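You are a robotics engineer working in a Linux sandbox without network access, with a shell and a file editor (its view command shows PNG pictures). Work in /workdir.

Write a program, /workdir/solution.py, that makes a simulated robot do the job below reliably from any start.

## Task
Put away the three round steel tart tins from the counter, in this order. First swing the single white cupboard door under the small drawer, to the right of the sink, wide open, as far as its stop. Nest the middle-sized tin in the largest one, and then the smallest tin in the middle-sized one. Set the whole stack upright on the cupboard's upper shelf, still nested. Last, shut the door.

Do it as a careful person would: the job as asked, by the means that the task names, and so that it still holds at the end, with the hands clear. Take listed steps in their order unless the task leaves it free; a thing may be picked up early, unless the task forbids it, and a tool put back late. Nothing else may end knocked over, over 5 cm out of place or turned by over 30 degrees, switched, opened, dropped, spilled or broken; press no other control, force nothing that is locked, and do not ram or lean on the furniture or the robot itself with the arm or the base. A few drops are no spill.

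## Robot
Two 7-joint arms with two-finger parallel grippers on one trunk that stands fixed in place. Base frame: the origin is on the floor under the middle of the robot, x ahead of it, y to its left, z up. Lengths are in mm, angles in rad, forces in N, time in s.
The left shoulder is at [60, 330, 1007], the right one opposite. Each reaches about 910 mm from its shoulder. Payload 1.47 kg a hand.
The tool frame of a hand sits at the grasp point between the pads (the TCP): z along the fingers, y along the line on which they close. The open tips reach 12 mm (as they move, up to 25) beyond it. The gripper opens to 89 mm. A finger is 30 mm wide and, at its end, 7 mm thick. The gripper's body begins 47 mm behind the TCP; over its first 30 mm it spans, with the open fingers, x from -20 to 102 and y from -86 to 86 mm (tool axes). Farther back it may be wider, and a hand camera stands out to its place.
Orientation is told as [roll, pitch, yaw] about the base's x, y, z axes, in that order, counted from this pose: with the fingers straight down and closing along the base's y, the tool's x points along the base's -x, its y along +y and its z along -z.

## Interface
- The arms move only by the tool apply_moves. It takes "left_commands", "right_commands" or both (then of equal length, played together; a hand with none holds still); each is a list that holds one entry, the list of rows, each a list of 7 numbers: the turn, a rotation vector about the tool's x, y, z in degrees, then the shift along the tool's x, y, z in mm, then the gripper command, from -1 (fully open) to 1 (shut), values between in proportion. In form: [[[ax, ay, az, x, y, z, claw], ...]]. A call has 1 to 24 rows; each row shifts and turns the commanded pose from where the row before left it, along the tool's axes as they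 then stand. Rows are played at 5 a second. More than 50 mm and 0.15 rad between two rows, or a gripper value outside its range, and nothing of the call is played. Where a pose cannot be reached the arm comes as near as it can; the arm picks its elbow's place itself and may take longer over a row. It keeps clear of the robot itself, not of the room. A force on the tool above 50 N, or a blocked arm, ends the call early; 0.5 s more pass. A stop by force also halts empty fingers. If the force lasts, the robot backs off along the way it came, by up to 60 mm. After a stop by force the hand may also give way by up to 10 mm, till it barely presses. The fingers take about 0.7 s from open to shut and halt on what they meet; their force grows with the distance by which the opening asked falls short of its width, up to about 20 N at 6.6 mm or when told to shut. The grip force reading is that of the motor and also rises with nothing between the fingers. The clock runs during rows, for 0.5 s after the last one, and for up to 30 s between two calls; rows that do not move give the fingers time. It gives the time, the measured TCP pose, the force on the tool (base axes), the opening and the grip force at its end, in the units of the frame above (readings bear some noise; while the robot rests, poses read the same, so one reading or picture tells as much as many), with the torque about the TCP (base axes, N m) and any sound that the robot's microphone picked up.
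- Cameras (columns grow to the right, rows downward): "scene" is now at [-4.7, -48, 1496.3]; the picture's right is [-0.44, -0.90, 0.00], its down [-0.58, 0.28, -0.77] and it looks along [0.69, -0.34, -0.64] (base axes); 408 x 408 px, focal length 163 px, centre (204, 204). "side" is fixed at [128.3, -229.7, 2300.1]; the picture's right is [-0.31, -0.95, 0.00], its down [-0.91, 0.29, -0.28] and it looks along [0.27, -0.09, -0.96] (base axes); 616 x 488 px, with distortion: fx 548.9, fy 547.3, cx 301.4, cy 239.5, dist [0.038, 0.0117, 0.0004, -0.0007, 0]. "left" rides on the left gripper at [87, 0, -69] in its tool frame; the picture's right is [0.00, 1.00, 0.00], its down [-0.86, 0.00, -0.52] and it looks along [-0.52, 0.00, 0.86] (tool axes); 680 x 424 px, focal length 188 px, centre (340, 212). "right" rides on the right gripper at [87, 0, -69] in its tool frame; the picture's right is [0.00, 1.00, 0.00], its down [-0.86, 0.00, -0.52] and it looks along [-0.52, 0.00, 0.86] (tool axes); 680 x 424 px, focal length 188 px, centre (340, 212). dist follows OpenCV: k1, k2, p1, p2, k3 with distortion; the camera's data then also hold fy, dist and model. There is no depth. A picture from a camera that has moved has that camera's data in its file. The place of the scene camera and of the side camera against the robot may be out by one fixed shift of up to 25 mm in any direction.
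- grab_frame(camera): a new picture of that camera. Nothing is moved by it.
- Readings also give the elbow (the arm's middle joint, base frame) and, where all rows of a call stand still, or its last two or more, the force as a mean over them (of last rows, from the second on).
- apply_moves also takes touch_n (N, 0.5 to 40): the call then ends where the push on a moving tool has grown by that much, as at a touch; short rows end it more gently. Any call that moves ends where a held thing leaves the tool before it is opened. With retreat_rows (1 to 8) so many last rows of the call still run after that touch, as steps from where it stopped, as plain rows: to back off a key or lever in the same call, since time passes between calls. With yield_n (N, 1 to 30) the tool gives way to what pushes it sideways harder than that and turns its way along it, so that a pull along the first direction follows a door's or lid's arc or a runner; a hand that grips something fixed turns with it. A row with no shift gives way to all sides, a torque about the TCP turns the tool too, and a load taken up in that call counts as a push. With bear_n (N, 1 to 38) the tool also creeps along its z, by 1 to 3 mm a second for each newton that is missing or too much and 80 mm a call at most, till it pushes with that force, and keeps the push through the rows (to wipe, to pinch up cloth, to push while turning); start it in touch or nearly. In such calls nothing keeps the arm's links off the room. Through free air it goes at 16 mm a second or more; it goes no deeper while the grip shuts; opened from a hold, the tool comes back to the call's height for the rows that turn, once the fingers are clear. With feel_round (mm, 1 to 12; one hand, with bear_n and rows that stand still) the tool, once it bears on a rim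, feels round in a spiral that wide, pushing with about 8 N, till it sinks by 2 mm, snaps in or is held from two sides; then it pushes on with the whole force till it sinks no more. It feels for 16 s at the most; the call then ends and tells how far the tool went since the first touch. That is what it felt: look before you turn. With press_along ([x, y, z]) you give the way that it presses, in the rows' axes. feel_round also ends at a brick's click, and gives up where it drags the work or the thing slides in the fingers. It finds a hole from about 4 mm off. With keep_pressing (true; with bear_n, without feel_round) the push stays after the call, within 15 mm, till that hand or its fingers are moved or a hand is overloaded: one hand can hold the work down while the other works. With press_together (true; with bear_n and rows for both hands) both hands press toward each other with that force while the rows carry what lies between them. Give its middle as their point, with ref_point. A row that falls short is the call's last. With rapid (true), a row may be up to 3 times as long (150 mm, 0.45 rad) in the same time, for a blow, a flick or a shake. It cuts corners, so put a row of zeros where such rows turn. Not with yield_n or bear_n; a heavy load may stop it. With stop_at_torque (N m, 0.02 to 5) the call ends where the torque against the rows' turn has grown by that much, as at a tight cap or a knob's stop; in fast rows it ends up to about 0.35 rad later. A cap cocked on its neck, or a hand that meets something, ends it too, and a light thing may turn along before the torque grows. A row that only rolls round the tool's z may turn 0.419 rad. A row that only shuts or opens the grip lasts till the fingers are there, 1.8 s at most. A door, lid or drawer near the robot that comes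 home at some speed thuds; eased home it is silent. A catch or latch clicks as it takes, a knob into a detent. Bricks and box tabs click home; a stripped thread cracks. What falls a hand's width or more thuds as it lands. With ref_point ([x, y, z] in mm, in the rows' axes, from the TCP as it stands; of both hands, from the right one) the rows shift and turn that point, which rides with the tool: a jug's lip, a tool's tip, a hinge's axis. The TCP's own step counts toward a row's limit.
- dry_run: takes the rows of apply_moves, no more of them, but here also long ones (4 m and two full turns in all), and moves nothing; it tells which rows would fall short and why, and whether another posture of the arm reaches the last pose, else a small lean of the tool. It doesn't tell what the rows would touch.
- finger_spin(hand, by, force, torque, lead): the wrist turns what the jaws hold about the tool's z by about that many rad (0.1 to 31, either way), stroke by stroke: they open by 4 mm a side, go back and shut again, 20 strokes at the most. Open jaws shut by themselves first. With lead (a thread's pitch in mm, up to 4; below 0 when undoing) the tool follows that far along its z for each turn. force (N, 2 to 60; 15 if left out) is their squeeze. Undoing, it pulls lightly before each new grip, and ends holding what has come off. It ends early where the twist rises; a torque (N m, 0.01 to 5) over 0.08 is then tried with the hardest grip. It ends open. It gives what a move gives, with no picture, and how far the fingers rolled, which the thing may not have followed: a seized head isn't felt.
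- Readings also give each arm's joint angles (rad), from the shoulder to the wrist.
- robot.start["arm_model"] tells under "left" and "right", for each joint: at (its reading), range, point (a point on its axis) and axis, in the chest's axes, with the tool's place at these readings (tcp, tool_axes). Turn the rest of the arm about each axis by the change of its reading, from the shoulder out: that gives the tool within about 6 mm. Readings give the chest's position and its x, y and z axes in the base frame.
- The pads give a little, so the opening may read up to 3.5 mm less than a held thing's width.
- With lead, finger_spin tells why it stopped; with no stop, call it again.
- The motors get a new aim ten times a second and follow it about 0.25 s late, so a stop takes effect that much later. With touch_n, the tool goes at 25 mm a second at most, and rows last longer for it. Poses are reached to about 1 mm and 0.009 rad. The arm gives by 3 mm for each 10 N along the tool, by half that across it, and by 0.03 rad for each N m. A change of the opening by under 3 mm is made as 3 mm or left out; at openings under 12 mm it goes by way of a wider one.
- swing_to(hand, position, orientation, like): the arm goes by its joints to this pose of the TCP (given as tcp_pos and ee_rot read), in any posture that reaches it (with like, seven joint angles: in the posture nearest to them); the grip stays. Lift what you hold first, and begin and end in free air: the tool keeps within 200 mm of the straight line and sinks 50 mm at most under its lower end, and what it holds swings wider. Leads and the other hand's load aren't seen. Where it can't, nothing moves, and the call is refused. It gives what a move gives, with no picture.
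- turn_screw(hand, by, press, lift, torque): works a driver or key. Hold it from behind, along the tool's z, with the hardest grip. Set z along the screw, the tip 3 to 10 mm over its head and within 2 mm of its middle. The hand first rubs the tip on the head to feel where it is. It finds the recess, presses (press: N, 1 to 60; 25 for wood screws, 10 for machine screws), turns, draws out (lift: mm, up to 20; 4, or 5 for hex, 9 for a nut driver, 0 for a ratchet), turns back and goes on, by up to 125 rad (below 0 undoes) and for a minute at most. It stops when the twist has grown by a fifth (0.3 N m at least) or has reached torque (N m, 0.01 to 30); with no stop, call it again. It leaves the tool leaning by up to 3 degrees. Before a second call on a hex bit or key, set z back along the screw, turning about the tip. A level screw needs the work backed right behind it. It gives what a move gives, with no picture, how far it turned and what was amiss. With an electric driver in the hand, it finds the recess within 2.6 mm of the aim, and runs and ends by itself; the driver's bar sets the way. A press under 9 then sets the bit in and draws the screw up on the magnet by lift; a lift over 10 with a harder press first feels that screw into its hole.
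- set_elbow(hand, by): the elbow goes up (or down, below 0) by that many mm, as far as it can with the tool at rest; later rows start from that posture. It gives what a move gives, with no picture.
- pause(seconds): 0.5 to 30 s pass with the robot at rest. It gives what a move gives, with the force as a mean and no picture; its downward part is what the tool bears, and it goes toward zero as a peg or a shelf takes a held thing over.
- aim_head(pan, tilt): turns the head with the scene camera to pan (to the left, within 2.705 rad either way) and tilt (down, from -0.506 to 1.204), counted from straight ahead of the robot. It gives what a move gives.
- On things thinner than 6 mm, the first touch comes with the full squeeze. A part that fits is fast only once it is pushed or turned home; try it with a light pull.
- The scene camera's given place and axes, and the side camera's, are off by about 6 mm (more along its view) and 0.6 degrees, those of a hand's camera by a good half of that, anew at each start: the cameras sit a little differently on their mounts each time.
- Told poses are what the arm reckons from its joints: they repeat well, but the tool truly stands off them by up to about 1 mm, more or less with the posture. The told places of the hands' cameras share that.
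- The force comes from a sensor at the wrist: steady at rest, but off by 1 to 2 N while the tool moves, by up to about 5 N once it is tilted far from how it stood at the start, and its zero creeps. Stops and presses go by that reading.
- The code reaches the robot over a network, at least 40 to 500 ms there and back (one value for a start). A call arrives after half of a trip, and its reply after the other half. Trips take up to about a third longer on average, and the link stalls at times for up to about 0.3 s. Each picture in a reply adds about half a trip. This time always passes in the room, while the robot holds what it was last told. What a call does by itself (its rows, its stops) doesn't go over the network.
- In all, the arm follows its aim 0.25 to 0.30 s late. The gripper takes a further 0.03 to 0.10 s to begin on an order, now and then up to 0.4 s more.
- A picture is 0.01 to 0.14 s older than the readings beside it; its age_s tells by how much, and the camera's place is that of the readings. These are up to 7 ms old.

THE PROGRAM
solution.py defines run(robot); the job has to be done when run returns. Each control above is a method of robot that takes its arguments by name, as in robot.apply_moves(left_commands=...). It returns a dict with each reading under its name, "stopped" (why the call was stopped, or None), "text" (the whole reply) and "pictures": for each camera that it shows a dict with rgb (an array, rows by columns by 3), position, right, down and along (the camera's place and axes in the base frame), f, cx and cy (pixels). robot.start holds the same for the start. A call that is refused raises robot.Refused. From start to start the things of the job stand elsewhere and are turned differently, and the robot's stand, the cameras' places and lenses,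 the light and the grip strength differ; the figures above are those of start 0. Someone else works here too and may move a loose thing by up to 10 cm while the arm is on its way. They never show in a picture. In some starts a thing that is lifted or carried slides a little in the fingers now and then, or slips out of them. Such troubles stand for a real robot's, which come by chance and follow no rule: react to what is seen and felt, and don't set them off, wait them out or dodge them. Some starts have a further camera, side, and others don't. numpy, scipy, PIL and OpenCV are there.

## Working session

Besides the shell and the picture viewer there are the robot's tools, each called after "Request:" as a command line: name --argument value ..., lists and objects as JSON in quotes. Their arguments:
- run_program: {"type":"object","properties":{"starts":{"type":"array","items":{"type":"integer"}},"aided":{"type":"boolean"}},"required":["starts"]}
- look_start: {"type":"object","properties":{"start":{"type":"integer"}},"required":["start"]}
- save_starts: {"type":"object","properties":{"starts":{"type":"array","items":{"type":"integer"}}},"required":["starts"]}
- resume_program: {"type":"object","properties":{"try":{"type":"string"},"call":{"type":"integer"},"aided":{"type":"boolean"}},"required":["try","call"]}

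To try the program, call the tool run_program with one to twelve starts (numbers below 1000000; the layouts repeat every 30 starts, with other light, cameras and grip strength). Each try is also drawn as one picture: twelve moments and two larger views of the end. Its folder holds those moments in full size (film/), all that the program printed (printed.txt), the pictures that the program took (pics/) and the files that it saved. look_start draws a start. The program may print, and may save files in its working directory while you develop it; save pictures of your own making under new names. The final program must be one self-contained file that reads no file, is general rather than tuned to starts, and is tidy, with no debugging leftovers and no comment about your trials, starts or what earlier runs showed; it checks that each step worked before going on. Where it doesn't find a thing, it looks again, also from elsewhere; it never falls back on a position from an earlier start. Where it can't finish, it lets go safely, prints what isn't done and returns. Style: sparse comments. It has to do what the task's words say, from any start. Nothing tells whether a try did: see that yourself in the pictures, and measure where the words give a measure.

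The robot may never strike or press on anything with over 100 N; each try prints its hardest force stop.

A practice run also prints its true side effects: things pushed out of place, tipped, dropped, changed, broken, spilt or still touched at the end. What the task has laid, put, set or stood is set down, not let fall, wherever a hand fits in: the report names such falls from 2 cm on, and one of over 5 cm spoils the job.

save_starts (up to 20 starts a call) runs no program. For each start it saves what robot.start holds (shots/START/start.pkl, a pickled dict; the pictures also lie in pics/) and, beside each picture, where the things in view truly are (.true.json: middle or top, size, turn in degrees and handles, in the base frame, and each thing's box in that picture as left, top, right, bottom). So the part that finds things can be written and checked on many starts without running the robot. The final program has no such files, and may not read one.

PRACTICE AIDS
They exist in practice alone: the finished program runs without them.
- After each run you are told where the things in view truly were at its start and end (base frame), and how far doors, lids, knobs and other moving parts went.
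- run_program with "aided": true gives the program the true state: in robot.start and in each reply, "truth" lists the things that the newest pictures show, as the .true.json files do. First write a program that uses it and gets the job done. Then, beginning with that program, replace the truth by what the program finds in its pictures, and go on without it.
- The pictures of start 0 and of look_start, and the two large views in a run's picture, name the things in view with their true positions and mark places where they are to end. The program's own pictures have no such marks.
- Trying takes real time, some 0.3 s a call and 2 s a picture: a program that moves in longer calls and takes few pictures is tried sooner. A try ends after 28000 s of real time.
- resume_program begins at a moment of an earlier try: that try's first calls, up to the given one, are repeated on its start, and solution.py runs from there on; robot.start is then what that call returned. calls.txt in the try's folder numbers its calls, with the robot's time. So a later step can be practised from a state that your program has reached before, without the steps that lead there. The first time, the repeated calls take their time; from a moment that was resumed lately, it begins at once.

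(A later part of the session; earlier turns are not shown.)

```bash
cd /workdir && ls && wc -l src/*.py dev/*.py && cat src/a_head.py src/b_plan.py
```

```text
dev
pics
py
runs
shots
solution.py
src
start0
view
    93 src/a_head.py
   321 src/b_plan.py
   134 src/c_moves.py
   102 src/d_arms.py
   390 src/f_job.py
    42 dev/aided.py
    54 dev/base.py
     6 dev/build.py
    57 dev/carve.py
  1040 dev/core.py
    21 dev/e1.py
    28 dev/e2.py
    24 dev/e3.py
    25 dev/e4.py
    19 dev/grid.py
    11 dev/kin0.py
    33 dev/model0.py
    14 dev/mont.py
    37 dev/reach.py
     9 dev/showlog.py
     6 dev/t1.py
    12 dev/t_plan.py
    11 dev/t_stow.py
     7 dev/tinlog.py
    32 dev/util.py
    16 dev/v1.py
    16 dev/x1.py
    28 dev/x2.py
    22 dev/x3.py
    46 dev/x4.py
  2656 total
"""Open the cupboard, nest the three tart tins, shelve the stack, shut the cupboard.

Lengths are in mm. All planning is done in the cupboard's frame, which is found from the
pictures: origin on the floor under the door's hinge, x into the cupboard, y from the hinge
towards the knob, z up.
"""
from collections import namedtuple

import cv2
import numpy as np
from scipy import ndimage, optimize
from scipy.spatial.distance import cdist
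from scipy.spatial.transform import Rotation

HANDS = ('left', 'right')
UP = np.array([0.0, 0.0, 1.0])

# The furniture's measures.
COUNTER_Z, COUNTER_FRONT, COUNTER_END = 915.0, -42.0, -38.0
SINK_FRONT, SINK_END = 32.0, 448.0
SHELF_Z, SHELF_FRONT = 420.0, 38.0
DOOR_THICK, DOOR_WIDE, DOOR_TOP, DOOR_STOP = 17.0, 388.0, 701.0, np.radians(105)
KNOB, KNOB_WIDE = np.array([-23.0, 360.0, 660.0]), 32.0
FURNITURE = {
    'counter': (COUNTER_FRONT, 610, COUNTER_END, 2500, 872, COUNTER_Z),
    'shelf': (SHELF_FRONT, 610, 0, 392, 400, SHELF_Z),
    'drawer': (0, 610, -20, 400, 695, 880),
    'drawer knob': (-34, 0, 178, 214, 760, 796),
    'sink unit': (0, 610, 392, 2500, 0, 880),
    'sink knobs': (-36, 0, 730, 850, 640, 685),
    'end panel': (17, 610, -20, 0, 0, 880),
    'brush': (325, 425, 150, 400, 915, 955),
    'glasses': (440, 610, 60, 2500, 915, 1230),
    'tap': (310, 610, 720, 860, 915, 1330),
    'stove': (-90, 610, 1150, 2500, 0, 1020),
    'wall cupboards': (255, 610, -10, 2500, 1370, 2400),
    'wall': (600, 900, -2000, 2500, 0, 2400),
    'bins': (-2000, 900, -2000, -860, 0, 2400),
    'chairs': (-3000, -1200, -2000, 2500, 0, 1000),
}
DOOR = {
    'door': (0, DOOR_THICK, 0, DOOR_WIDE, 125, DOOR_TOP),
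    'knob': (-32, 0, 344, 376, 644, 676),
}
TINS = {'large': 34.0, 'middle': 28.0, 'small': 22.0}
TIN_HIGH, TIN_FLOOR = 22.0, 4.0
AJAR = 0.65


class Trouble(Exception):
    """The job can't go on."""


class Mishap(Trouble):
    """Something went amiss that another try may mend."""


class OutOfReach(Trouble):
    """No arm has a clear way to do a move."""


def other(hand):
    return HANDS[hand == 'left']


def turn(axis, angle):
    angle = np.asarray(angle, float)
    i, j = (axis + 1) % 3, (axis + 2) % 3
    R = np.zeros(angle.shape + (3, 3))
    R[..., axis, axis] = 1
    R[..., i, i] = R[..., j, j] = np.cos(angle)
    R[..., j, i] = np.sin(angle)
    R[..., i, j] = -np.sin(angle)
    return R


def apply(R, v):
    return (R @ np.asarray(v, float)[..., None])[..., 0]


def vec(*parts):
    return np.stack(np.broadcast_arrays(*parts), -1).astype(float)


def bearing(point):
    return np.arctan2(point[1], point[0])


def pointing(heading, tilt):
    """Tool axes with the fingers `tilt` from straight down, leaning along `heading`, camera on top."""
    return turn(2, heading) @ turn(1, -np.asarray(tilt)) @ np.diag([1.0, -1.0, -1.0])


# ---------------------------------------------------------------- the arms and their room

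LINKS = [(0, 0, 0), (0, -1, 0), (0, 1, 293), (52.5, 1, 0), (77.5, 1, 342.5), (0, 1, 0), (76, -1, 97)]
FLANGE_TO_TCP = 150.0
SHOULDER = {'left': np.array([60.0, 330, 1007]), 'right': np.array([60.0, -330, 1007])}
JOINT_SIGN = {'left': np.array([-1.0, 1, -1, -1, -1, 1, -1]), 'right': np.array([1.0, 1, 1, -1, 1, 1, 1])}
JOINT_ZERO = np.array([0, 0, 0, np.pi, 0, 0, 0])
JOINT_LOW = np.array([-3.05, -2.02, -3.05, -0.05, -3.05, -1.65, -3.05])
JOINT_HIGH = np.array([3.05, 2.06, 3.05, 3.15, 3.05, 3.10, 3.05])
JOINT_SPARE = np.array([0.15, 0.05, 0.15, 0.12, 0.15, 0.15, 0.15])
JOINT_WEIGHT = np.array([1.0, 1.0, 0.8, 0.8, 0.5, 0.5, 0.3])
STRETCHED, CARRY_LEAN = 0.4, 0.2
FULL_OPEN, FINGER_HALF = 89.0, 15.0
CAMERA = np.array([87.0, 0, -69])
BODY = [(-150, 162, -458, 458, 680, 740), (-145, -85, -30, 30, 740, 1500), (-110, 50, -90, 90, 1420, 1580),
        (-80, 80, -80, 80, 0, 700), (10, 110, 280, 380, 740, 1055), (10, 110, -380, -280, 740, 1055)]

# Balls that cover an arm: link, middle in the link's frame, radius.
ARM_BALLS = [
    (1, 0, 0, 85, 52), (1, 0, -55, 85, 48), (1, 0, -110, 82, 50), (1, 0, -115, 35, 50), (1, 0, -160, 0, 50),
    (2, 0, 0, -70, 48), (2, 20, 0, -30, 48), (2, 52, 15, 0, 50), (2, 52, -28, 0, 50), (2, 52, -70, 0, 50),
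    (3, 0, 0, 70, 50), (3, 40, -40, 72, 48), (3, 77, -85, 70, 48), (3, 77, -88, 35, 46), (3, 77, -90, 0, 46),
    (3, 77, -125, 0, 46), (3, 77, -160, 0, 46),
    (4, 0, 0, -150, 46), (4, 0, 8, -115, 45), (4, 0, 18, -78, 46), (4, 0, 48, -62, 42), (4, 0, 15, -40, 44),
    (4, 0, 52, -10, 46), (4, 0, 18, 0, 46), (4, 0, -18, 0, 46),
    (5, 40, 0, 6, 48), (5, 76, 0, 0, 45), (5, 76, 35, 0, 44), (5, 76, 70, 0, 42),
    (6, 0, 0, 5, 41), (6, 0, 20, 42, 40), (6, 0, -20, 42, 40), (6, -20, 0, 58, 34), (6, 0, 28, 76, 32),
    (6, 0, -28, 76, 32), (6, 88, 0, 74, 22), (6, 58, 0, 54, 16)]
FOREARM, WRIST, FINGERS = 11, 22, len(ARM_BALLS) + 4

Plan = namedtuple('Plan', 'hand u q P R cost slack')
Move = namedtuple('Move', 'path low high opening touch prefer anchor load', defaults=((), None, 0, None))


def tip_reach(opening):
    """How far the fingertips lie beyond the TCP."""
    return np.sqrt(55.0 ** 2 - (opening / 2 - 9.0) ** 2) - 30.0


def cover(opening, load=None):
    tip, half = FLANGE_TO_TCP + tip_reach(opening), opening / 2
    balls = ARM_BALLS + [(6, 0, s * (half + y), tip - z, r) for y, z, r in ((21, 70, 21), (10, 42, 17)) for s in (1, -1)]
    balls += [(6, x, s * (half + 3), tip - z, 8) for z in (22, 8) for x in (7, -7) for s in (1, -1)]
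    if load:
        balls += [(6, 0, 0, tip - 10, load)]
    return np.array(balls, float)


def box_distance(points, boxes):
    boxes = np.asarray(boxes, np.float32)
    points = points.astype(np.float32)
    gaps = [np.abs(points[..., k, None] - (boxes[:, 2 * k] + boxes[:, 2 * k + 1]) / 2)
            - (boxes[:, 2 * k + 1] - boxes[:, 2 * k]) / 2 for k in range(3)]
    outside = np.sqrt(sum(np.maximum(g, 0) ** 2 for g in gaps))
    return outside + np.minimum(np.maximum(np.maximum(gaps[0], gaps[1]), gaps[2]), 0)


def ball_distance(a, radius_a, b, radius_b):
    square = (a * a).sum(-1)[..., None] + (b * b).sum(-1)[..., None, :] - 2 * a @ np.swapaxes(b, -1, -2)
    return (np.sqrt(np.maximum(square, 0)) - radius_a[:, None] - radius_b).min((-1, -2))


def apart(a, b):
    return cdist(a * JOINT_WEIGHT, b * JOINT_WEIGHT)


class Room:
    """Where everything stands, and which arm motions are clear."""

    def __init__(self):
        self.origin, self.heading = np.zeros(3), 0.0
        self.door = 0.0
        self.tins = {}
        self.joints, self.rest = {}, {}
        self.random = np.random.default_rng(0)

    @property
    def axes(self):
        return turn(2, self.heading)

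    def from_base(self, points):
        return (np.asarray(points, float) - self.origin) @ self.axes

    def to_base(self, points):
        return np.asarray(points, float) @ self.axes.T + self.origin

    def door_limit(self):
        """How far the door can open before it meets its stop, or the robot that stands in its way."""
        angles = np.linspace(0, DOOR_STOP, 211)
        edge = vec(0, np.linspace(200, DOOR_WIDE, 20), DOOR_TOP - 5)
        gaps = box_distance(self.to_base(apply(turn(2, angles)[:, None], edge)), BODY).min((1, 2))
        return angles[(gaps < 3) & (angles > np.pi / 2)].min(initial=DOOR_STOP)

    def links(self, hand, q):
        angles = np.asarray(q, float) * JOINT_SIGN[hand] + JOINT_ZERO
        shape = angles.shape[:-1] + (3,)
        x, y, z = (np.broadcast_to(a, shape) for a in self.axes)
        p = np.broadcast_to(self.from_base(SHOULDER[hand]), shape)
        places, frames = [], []
        for j, (offset, twist, length) in enumerate(LINKS):
            if twist:
                y, z = twist * z, -twist * y
            p = p + offset * x + length * z
            c, s = np.cos(angles[..., j, None]), np.sin(angles[..., j, None])
            x, y = c * x + s * y, c * y - s * x
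            places.append(p)
            frames.append(np.stack([x, y, z], -1))
        return np.stack(places, -2), np.stack(frames, -3)

    def tool(self, hand, q):
        p, R = self.links(hand, q)
        return p[..., 6, :] + FLANGE_TO_TCP * R[..., 6, :, 2], R[..., 6, :, :]

    def solve(self, hand, q, P, R, steps, softness=1e-5):
        """Least joint motion towards a tool pose, as the robot's own controller makes it."""
        for _ in range(steps):
            p, frames = self.links(hand, q)
            tcp = p[..., 6, :] + FLANGE_TO_TCP * frames[..., 6, :, 2]
            spin = np.cross(frames[..., 6, :, :], R, axis=-2).sum(-1) / 2
            error = np.concatenate([(P - tcp) / 400, spin], -1)
            axes = frames[..., 2] * JOINT_SIGN[hand][:, None]
            Jt = np.concatenate([np.cross(axes, tcp[..., None, :] - p) / 400, axes], -1)
            damping = (softness + 0.05 * (error ** 2).sum(-1))[..., None, None] * np.eye(6)
            dq = (Jt @ np.linalg.solve(np.swapaxes(Jt, -1, -2) @ Jt + damping, error[..., None]))[..., 0]
            q = np.clip(q + dq / np.maximum(1, np.abs(dq).max(-1, keepdims=True) / 0.6), JOINT_LOW, JOINT_HIGH)
        return q

    def balls(self, hand, q, table):
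        p, R = self.links(hand, q)
        link = table[:, 0].astype(int)
        return p[..., link, :] + (R[..., link, :, :] * table[:, None, 1:4]).sum(-1)

    def clearance(self, hand, q, opening, door=None, touch=(), load=None):
        """Spare room, in mm, to the furniture, the door, the tins and the robot itself.

        The fingers and their load may touch the things named in `touch`.
        """
        table = cover(opening, load)
        C, radius = self.balls(hand, q, table), table[:, 4]

        def spare(names, distance, margin):
            margins = np.full((len(table), len(names)), margin, np.float32) + radius[:, None].astype(np.float32)
            margins[FINGERS:, [n in touch for n in names]] = -1000
            return (distance - margins).min((-1, -2))

        gaps = [spare(FURNITURE, box_distance(C, list(FURNITURE.values())), 7)]
        gaps.append(spare(DOOR, box_distance(C @ turn(2, self.door if door is None else door), list(DOOR.values())), 7))
        if self.tins:
            feet = np.array(list(self.tins.values()))
            across = np.linalg.norm(C[..., None, :2] - feet[:, :2], axis=-1) - [TINS[n] for n in self.tins]
            above = np.abs(C[..., None, 2] - feet[:, 2]) - TIN_HIGH
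            gaps.append(spare(self.tins, np.hypot(np.maximum(across, 0), np.maximum(above, 0)), 3))
        body = box_distance(self.to_base(C[..., FOREARM:, :]), BODY) - radius[FOREARM:, None]
        idle = cover(FULL_OPEN)
        idle_balls = self.balls(other(hand), self.joints[other(hand)], idle)
        gaps.append(np.minimum(body.min((-1, -2)) - 25, ball_distance(C, radius, idle_balls, idle[:, 4]) - 40))
        gaps.append(ball_distance(C[..., WRIST:, :], radius[WRIST:], C[..., :5, :], radius[:5]) - 20)
        gaps.append(ball_distance(C[..., 35:36, :], radius[35:36], C[..., 15:20, :], radius[15:20]) - 10)
        return np.stack(gaps, -1)

    def seeds(self, hand, targets):
        n = len(targets)
        offset = self.to_base(targets) - SHOULDER[hand]
        q = self.random.uniform([-0.8, -0.6, -1.0, 0.7, -2.6, -1.0, -2.6], [0.8, 1.8, 1.0, 2.6, 2.6, 1.8, 2.6], (n, 7))
        q[:, 0] += np.arctan2(offset[:, 1], offset[:, 0]) * JOINT_SIGN[hand][0]
        q[:n // 8] = self.joints[hand]
        return np.clip(q, JOINT_LOW, JOINT_HIGH)

    def judge(self, hand, move, u, seeds, anchor, steps, near=None):
        """Follow the paths of the choices `u` from the postures `seeds`, and rate them."""
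        P, R, door = move.path(u)
        n, m = P.shape[:2]
        R = np.broadcast_to(R, (n, m, 3, 3))
        anchor %= m
        q = np.empty((n, m, 7))
        q[:, anchor] = self.solve(hand, seeds, P[:, anchor], R[:, anchor], steps)
        for k in [*range(anchor + 1, m), *range(anchor - 1, -1, -1)]:
            q[:, k] = self.solve(hand, q[:, k - np.sign(k - anchor)], P[:, k], R[:, k], 3)
        p, axes = self.tool(hand, q)
        miss = (np.linalg.norm(p - P, axis=-1) + 100 * np.linalg.norm(axes - R, axis=(-1, -2))).max(1)
        limits = np.minimum(q - JOINT_LOW, JOINT_HIGH - q) - JOINT_SPARE
        jump = np.abs(np.diff(q, axis=1)).max((1, 2), initial=0)
        slack = np.stack([200 * limits.min((1, 2)), 200 * (q[..., 3].min(1) - STRETCHED - 0.05), 200 * (0.45 - jump),
                          100 * (1.5 - np.abs(q[..., 2]).max(1)), np.where(miss < 1.5, 100, -miss)], -1)
        cost = (np.maximum(1 - slack / 35, 0) ** 2).sum(1) + (np.maximum(-slack, 0) / 5 + 5 * (slack < 0)).sum(1)
        cost += 0.12 * np.linalg.norm((q[:, 0] - self.joints[hand]) * JOINT_WEIGHT, axis=1)
        if near is not None:
            cost += 0.4 * np.linalg.norm(q[:, -1] - near, axis=1)
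        if move.prefer:
            cost += move.prefer(u)
        keep = np.argsort(cost)[:max(1, min(n, 2500 // m))]
        door = None if door is None else np.broadcast_to(door, (n, m))[keep]
        gaps = self.clearance(hand, q[keep], move.opening, door, move.touch, move.load).min(1)
        cost = cost[keep] + (2 * np.maximum(1 - gaps / 30, 0) ** 2 + np.maximum(-gaps, 0) / 5 + 5 * (gaps < 0)).sum(1)
        slack = np.minimum(slack[keep].min(1), gaps.min(1))
        return [Plan(hand, u[i], q[i], P[i], R[i], c, s) for i, c, s in zip(keep, cost, slack)]

    def search(self, hand, move, effort=1, near=None):
        """The best choice of a move's free values and of the arm's posture."""
        low, high = np.array(move.low, float), np.array(move.high, float)
        u = self.random.uniform(low, high, (300 * effort, len(low)))
        plans = self.judge(hand, move, u, self.seeds(hand, move.path(u)[0][:, move.anchor]), move.anchor, 25, near)
        for spread in np.geomspace(0.2, 0.025, 3 + 3 * effort):
            plans = sorted(plans, key=lambda p: p.cost)[:max(3, int(120 * spread))]
            if plans[0].slack < -250:
                break
            parents = [plans[i] for i in self.random.integers(len(plans), size=100)]
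            u = np.array([p.u for p in parents])
            u = np.clip(u + spread * (high - low) * self.random.normal(size=u.shape) * (self.random.random(u.shape) < 0.6), low, high)
            q = np.array([p.q[move.anchor] for p in parents])
            plans += self.judge(hand, move, u, q + 2 * spread * self.random.normal(size=q.shape), move.anchor, 10, near)
        return min(plans, key=lambda p: p.cost)

    def best(self, move, hands=HANDS, effort=1, near=None):
        """The best plan for a move by one arm, with the other one parked."""
        joints = self.joints
        for effort in (effort, 2 * effort + 1):
            plans = []
            for hand in hands:
                self.joints = {**self.rest, hand: joints[hand]}
                plans.append(self.search(hand, move, effort, near))
            self.joints = joints
            if max(p.slack for p in plans) >= 0:
                return min((p for p in plans if p.slack >= 0), key=lambda p: p.cost)
        return None

    def choose_rest(self):
        """Folded postures over each arm's own shoulder, turned away from the other arm."""
        options = np.array([[-away, -0.45, 0, 2.35, 0, 1.2, 0] for away in (1.3, 0.9, 1.7, 2.1, 0.5, 2.5)])
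        for hand in HANDS:
            self.rest[hand] = options[np.minimum(self.clearance(hand, options, FULL_OPEN)[:, 0], 120).argmax()]

    def redo(self, plan, move, first=0):
        """The same choices for a corrected move, from the arm's present posture at its pose `first`."""
        return self.judge(plan.hand, move, plan.u[None], self.joints[plan.hand][None], first, 10)[0]

    def level(self, hand, q, upright):
        """The postures nearest to `q` in which the tool's direction `upright` points nearly up, and their lean."""
        P, R = self.tool(hand, q)
        up = R @ upright
        axis = np.cross(up, UP)
        excess = np.maximum(np.arccos(up[:, 2].clip(-1, 1)) - CARRY_LEAN / 2, 0)
        axis *= (excess / (np.linalg.norm(axis, axis=1) + 1e-9))[:, None]
        q = self.solve(hand, q, P, Rotation.from_rotvec(axis).as_matrix() @ R, 3, 0.02)
        return q, np.arccos((self.tool(hand, q)[1] @ upright)[:, 2].clip(-1, 1))

    def route(self, hand, goal, opening, start=None, load=None, upright=None):
        """Postures that lead through free air to `goal`; a load is kept upright on the way."""
        ends = np.array([self.joints[hand] if start is None else start, goal])
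        end_gaps = self.clearance(hand, ends, opening, load=load)

        def check(q):
            good = ((q > np.minimum(JOINT_LOW + JOINT_SPARE, ends.min(0) - 0.01))
                    & (q < np.maximum(JOINT_HIGH - JOINT_SPARE, ends.max(0) + 0.01))).all(1)
            good &= q[:, 3] > min(STRETCHED + 0.1, ends[:, 3].min() - 0.01)
            good &= np.abs(q[:, 2]) < max(1.4, np.abs(ends[:, 2]).max() + 0.01)
            if upright is not None:
                q, lean = self.level(hand, q, upright)
                good &= lean < CARRY_LEAN
            needed = np.minimum(wanted, (end_gaps - 3 + 30 * apart(q, ends)[..., None]).min(1))
            return q, good & (self.clearance(hand, q, opening, load=load) >= needed).all(-1)

        def leg(a, b):
            q, good = check(np.linspace(a, b, int(np.linalg.norm((b - a) * JOINT_WEIGHT) / 0.025) + 2))
            if not good.all() or np.abs(np.diff(q, axis=0)).max() > 0.15:
                return None
            steps = int(np.abs(np.diff(q, axis=0)).sum(0).max() / (0.8 if upright is None else 0.35)) + 1
            return list(q[np.linspace(0, len(q) - 1, steps + 1).round().astype(int)[1:-1]]) + [b]

        for wanted, rounds in ((25, 25), (15, 40), (5, 60), (0, 100)):
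            chain = ends if leg(*ends) else self.grow(ends, check, rounds)
            if chain is not None:
                break
        else:
            raise Trouble(f'the {hand} arm found no clear way')
        way, at = [], 0
        while at < len(chain) - 1:
            for to in range(len(chain) - 1, at, -1):
                steps = leg(chain[at], chain[to])
                if steps:
                    break
            way, at = way + (steps or [chain[to]]), to
        return way

    def grow(self, ends, check, rounds):
        """Grow a tree of clear postures from each end until the two meet."""
        nodes, parents = [ends[:1], ends[1:]], [[0], [0]]
        for k in range(2 * rounds):
            side = k % 2
            tree, other = nodes[side], nodes[1 - side]
            aims = ends[0] + self.random.random((60, 1)) * (ends[1] - ends[0])
            aims += self.random.normal(size=aims.shape) * self.random.uniform(0.2, 1.2, (60, 1))
            aims[:15] = other[self.random.integers(len(other), size=15)]
            roots = apart(aims, tree).argmin(1)
            roots[40:] = self.random.integers(len(tree), size=20)
            q, alive = tree[roots], np.arange(len(aims))
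            for step in range(1, 13):
                way = aims[alive] - q
                moved, good = check(q + 0.04 * way / (np.linalg.norm(way * JOINT_WEIGHT, axis=1, keepdims=True) + 1e-6))
                good &= np.abs(moved - q).max(1) < 0.15
                q, alive = moved[good], alive[good]
                if not len(q):
                    break
                if step % 3 == 0:
                    parents[side] += list(roots[alive])
                    roots[alive] = len(nodes[side]) + np.arange(len(q))
                    nodes[side] = np.vstack([nodes[side], q])
            fresh = nodes[side][len(tree):]
            gaps = apart(fresh, other)
            for i in np.argsort(gaps.min(1))[:3]:
                j = gaps[i].argmin()
                q, good = check(np.linspace(fresh[i], other[j], int(gaps[i, j] / 0.03) + 2))
                if good.all() and np.abs(np.diff(q, axis=0)).max() < 0.15:
                    chains = {side: [len(tree) + i], 1 - side: [j]}
                    for end, chain in chains.items():
                        while chain[-1]:
                            chain.append(parents[end][chain[-1]])
                    return np.vstack([nodes[0][chains[0][::-1]], nodes[1][chains[1]]])
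        return None
```

```bash
cd /workdir && cat src/c_moves.py src/d_arms.py
```

```text
# ---------------------------------------------------------------- the moves of the job
# A move maps rows of free values to tool paths: places, axes and the door's angle along the way.

KNOB_OPENING, PULL_STEPS, SHOVE_STEPS = 62.0, 8, 12
HOVER, CARRY_HIGH, SIGHT_BACK = 60.0, 42.0, 75.0
NEST_DEPTH, STACK_DEPTH = 13.0, 18.5
GRIP, LIFTED, SIGHT = 2, 3, 9


def between(keys, counts):
    """Points along straight legs through `keys`; each leg has its count of steps."""
    keys = np.broadcast_arrays(*keys)
    legs = [a + (b - a) * (k + 1) / n for a, b, n in zip(keys, keys[1:], counts) for k in range(n)]
    return np.stack([keys[0]] + legs, 1)


def forward(heading):
    return vec(np.cos(heading), np.sin(heading), 0)


def view_move(place, target, opening=FULL_OPEN):
    """Put the hand's camera near `place`, with `target` well in its picture."""
    def path(u):
        camera = place + u[:, :3] * np.linalg.norm(target - np.array(place))
        sight = target - camera
        elevation = np.arctan2(np.hypot(sight[:, 0], sight[:, 1]), -sight[:, 2])
        R = pointing(np.arctan2(sight[:, 1], sight[:, 0]), elevation + u[:, 3])
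        return (camera - apply(R, CAMERA))[:, None], R[:, None], None
    return Move(path, [-0.15, -0.15, -0.05, 0.3], [0.15, 0.15, 0.05, 0.7], opening)


def pull_move(knob, start):
    """Come up to the knob, take it, draw the door part way open and back off."""
    def path(u):
        tilt, roll, angle = u.T
        R = turn(0, roll) @ pointing(0, tilt)
        corner = tip_reach(KNOB_WIDE) * R[:, 0, 2] + FINGER_HALF * np.abs(R[:, 0, 0])
        along = (corner + KNOB[0] + 4) / R[:, 0, 2]
        back = between([along + 75, along, along, along + 50], (3, PULL_STEPS, 2))
        door = between([start, start, angle, angle], (3, PULL_STEPS, 2))
        swing = turn(2, door)
        return apply(swing, knob - back[..., None] * R[:, None, :, 2]), swing @ R[:, None], door
    return Move(path, [0.75, -2.2, AJAR + 0.05], [1.75, 2.2, 1.0], KNOB_OPENING, ('door', 'knob'),
                lambda u: 0.1 * u[:, 1] ** 2 + 0.5 * (1.0 - u[:, 2]))


def shove_point(R, radius, height, side, gap):
    """The TCP, in the door's frame, with the shut fingertips `gap` off its inner (1) or outer (-1) face."""
    tip = tip_reach(0) * R[..., 2]
    bulge = FINGER_HALF * np.abs(R[..., 0, 0]) + 7 * np.abs(R[..., 0, 1])
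    return vec(DOOR_THICK * (side > 0) + side * (bulge + gap), radius, height) - tip


def shove_move(start, end):
    """Push the door from one angle to another with the shut fingertips."""
    side = 1 if end > start else -1
    counts = (2, 1, SHOVE_STEPS, 1, 2)

    def path(u):
        radius, height = u[:, 0, None], u[:, 1, None]
        first, last = u[:, 2:5], u[:, 2:5] + u[:, 5:8]
        lean, slant, roll = np.moveaxis(between([first] * 3 + [last] * 3, counts), -1, 0)
        R = turn(0, slant) @ pointing(np.pi * (side > 0), lean) @ turn(2, roll)
        door = between([[start]] * 3 + [[end]] * 3, counts)
        gap = between([[30.0], [30.0], [0.0], [0.0], [25.0], [25.0]], counts)
        back = between([[70.0], [0.0], [0.0], [0.0], [0.0], [60.0]], counts)
        P = shove_point(R, radius, height, side, gap) - back[..., None] * R[..., 2]
        return apply(turn(2, door), P), turn(2, door) @ R, door
    return Move(path, [200, 580, 0.15, -1.3, -3.3, -1.2, -1.5, -2.2], [360, 678, 1.5, 1.3, 3.3, 1.2, 1.5, 2.2], 0.0,
                ('door',), lambda u: (360 - u[:, 0]) / 150 + 0.1 * (u[:, 5:] ** 2).sum(1)
                + 100 * np.maximum(0.15 - u[:, 2] - u[:, 5], 0))


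def grip_offset(name, tilt):
    """The middle of a gripped tin's foot in the tool's axes."""
    depth = STACK_DEPTH if name == 'large' else NEST_DEPTH
    ahead = np.maximum(FINGER_HALF * (1 - tilt / 0.8), -2)
    corner = np.array([-FINGER_HALF, 0, tip_reach(2 * TINS[name] - 2)])
    return corner + apply(np.swapaxes(pointing(0, tilt), -1, -2), vec(ahead, 0, depth - TIN_HIGH))


def holding(feet, heading, tilt, offset):
    R = pointing(heading, tilt)
    return feet - apply(R, offset[:, None]), R, None


def grip_opening(name):
    return min(FULL_OPEN, 2 * TINS[name] + 22)


def dip_lean(name):
    """How far a tin is tipped forward to dip the far edge of its foot into the next larger one."""
    return 8.4 / TINS[name]


def transfer_move(name, source, target, facing, nesting):
    """Take a tin from above, bring it low over the counter to within sight of `target`, and on to it."""
    counts = (2, 1, 6, 2, 2, 2)

    def path(u):
        tilt, first, last = u[:, 0], facing + u[:, 1], facing + u[:, 1] + u[:, 2]
        lift, ahead = CARRY_HIGH * UP, forward(last) * nesting
        feet = between([source + HOVER * UP, source, vec(*source[:2], max(source[2] + 20, COUNTER_Z + CARRY_HIGH)),
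                        target - SIGHT_BACK * ahead + lift, target + nesting * 25 * UP,
                        target + 14 * ahead + nesting * 15 * UP, target + 14 * ahead + HOVER * UP], counts)
        tilts = between([tilt] * 4 + [tilt - nesting * dip_lean(name)] + [tilt] * 2, counts)
        return holding(feet, between([first] * 3 + [last] * 4, counts), tilts, grip_offset(name, tilt))
    return Move(path, [0.25, -1.9, -1.0], [1.05, 1.9, 1.0], grip_opening(name), ('counter', name, 'large'),
                lambda u: 4 * (u[:, 0] - 0.5) ** 2 + 0.2 * u[:, 2] ** 2, load=TINS[name])


def lift_move(source, tilt, facing):
    """Take the stack from above and lift it just clear of the counter."""
    def path(u):
        feet = between([source[None] + HOVER * UP, source, source + 35 * UP], (2, 1))
        return holding(feet, facing + u, tilt, grip_offset('large', np.full(len(u), tilt)))
    return Move(path, [-1.9], [1.9], FULL_OPEN, ('counter', *TINS), anchor=1)


def shelve_move():
    """Bring the stack down on to the shelf; the way back is the same."""
    def path(u):
        tilt, heading, deep, across, out, side, high = u.T
        spot = vec(deep, across, SHELF_Z)
        clear = spot + 14 * UP - 35 * pointing(heading, tilt)[:, :, 2]
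        feet = between([clear + vec(-out, side, high), clear, spot + 14 * UP, spot], (2, 1, 1))
        return holding(feet, heading[:, None], tilt[:, None], grip_offset('large', tilt))
    whole = SHELF_FRONT + TINS['large'] + 6
    return Move(path, [0.45, -0.9, SHELF_FRONT + 25, 75, 30, -50, 0], [1.1, 0.9, 130, 320, 80, 50, 55],
                FULL_OPEN, ('shelf',),
                lambda u: np.maximum(whole - u[:, 2], 0) / 3 + np.maximum(115 - u[:, 2], 0) / 40 + 2 * (u[:, 0] - 0.7) ** 2,
                -1, TINS['large'] + 2)


# ---------------------------------------------------------------- driving the arms

FINGERS_DOWN = np.diag([-1.0, 1.0, -1.0])


class Arms:
    """The robot's controls and readings, in the cupboard's frame."""

    def __init__(self, robot, room):
        self.robot, self.room = robot, room
        self.readings = {}
        self.asked = dict.fromkeys(HANDS, FULL_OPEN)
        self.note(robot.start)

    def note(self, reply):
        self.readings.update(reply)
        self.room.joints = {hand: np.array(self.readings[f'{hand}_joint angles'], float) for hand in HANDS}
        return reply

    def pose(self, hand):
        R = Rotation.from_euler('xyz', self.readings[f'{hand}_ee_rot']).as_matrix() @ FINGERS_DOWN
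        return self.room.from_base(self.readings[f'{hand}_tcp_pos']), self.room.axes.T @ R

    def force(self, hand):
        return np.array(self.readings[f'{hand}_ft_force']) @ self.room.axes

    def opening(self, hand):
        return self.readings[f'{hand}_opening']

    def holding(self, hand):
        return self.asked[hand] == 0 and self.opening(hand) > 15

    def play(self, hand, rows, **options):
        """Play rows of turn and shift; returns why they ended early, if they did."""
        claw = float(np.clip(1 - 2 * self.asked[hand] / FULL_OPEN, -1, 1))
        rows = [[*map(float, row), claw] for row in rows]
        for first in range(0, len(rows), 24):
            reply = self.note(self.robot.apply_moves(**{f'{hand}_commands': [rows[first:first + 24]]}, **options))
            early = reply['stopped'] or next((key for key in reply if 'out of reach' in key), None)
            if early:
                return early
        return None

    def attempt(self, hand, places, axes=None, step=30.0, **options):
        """Move the tool through poses; returns why it ended early, if it did."""
        p, R = self.pose(hand)
        places = np.reshape(places, (-1, 3))
        rows = []
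        for place, goal in zip(places, np.broadcast_to(R if axes is None else axes, (len(places), 3, 3))):
            spin = Rotation.from_matrix(R.T @ goal).as_rotvec()
            count = int(max(np.linalg.norm(place - p) / step, np.linalg.norm(spin) / 0.12)) + 1
            for _ in range(count):
                rows.append([*np.degrees(spin / count), *((place - p) / count @ R)])
                R = R @ Rotation.from_rotvec(spin / count).as_matrix()
            p = place
        return self.play(hand, rows, **options)

    def follow(self, hand, places, axes=None, step=30.0, **options):
        early = self.attempt(hand, places, axes, step, **options)
        if early:
            raise Mishap(f'the {hand} arm stopped short: {early}')

    def grip(self, hand, opening, **options):
        self.asked[hand] = opening
        self.play(hand, np.zeros((1, 6)), **options)
        return self.opening(hand)

    def swing(self, hand, q):
        p, R = self.room.tool(hand, q)
        angles = Rotation.from_matrix(self.room.axes @ R @ FINGERS_DOWN).as_euler('xyz')
        try:
            reply = self.note(self.robot.swing_to(hand=hand, position=self.room.to_base(p).tolist(),
                                                  orientation=angles.tolist(), like=q.tolist()))
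        except self.robot.Refused:
            return self.follow(hand, *self.room.tool(hand, np.linspace(self.room.joints[hand], q, 9)[1:]))
        if reply['stopped']:
            raise Mishap(f'the {hand} arm stopped short: {reply["stopped"]}')

    def travel(self, hand, goal, load=None, upright=None):
        """Go through free air to a posture, planning anew if the arm strays from the way."""
        for _ in range(4):
            for q in self.room.route(hand, goal, self.opening(hand), load=load, upright=upright):
                self.swing(hand, q)
                if np.abs((self.room.joints[hand] - q) * JOINT_WEIGHT).max() > 0.15:
                    break
            else:
                return
        raise Mishap(f'the {hand} arm would not take the planned posture')

    def park(self, hand):
        if np.abs(self.room.joints[hand] - self.room.rest[hand]).max() > 0.2:
            self.travel(hand, self.room.rest[hand])

    def withdraw(self, hand, distance=40.0):
        """Draw the hand back along its fingers, or up, whichever leaves it the most room."""
        p, R = self.pose(hand)
        ways = distance * np.array([-R[:, 2], UP, (UP - R[:, 2]) / 2, [-1, 0, 0], [0, 0, 0]])
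        q = self.room.solve(hand, np.tile(self.room.joints[hand], (len(ways), 1)), p + ways, R, 5)
        spare = self.room.clearance(hand, q, self.opening(hand)).min(1)
        self.attempt(hand, p + ways[0 if spare[0] >= min(spare[-1], 5) else spare.argmax()], step=15)
```

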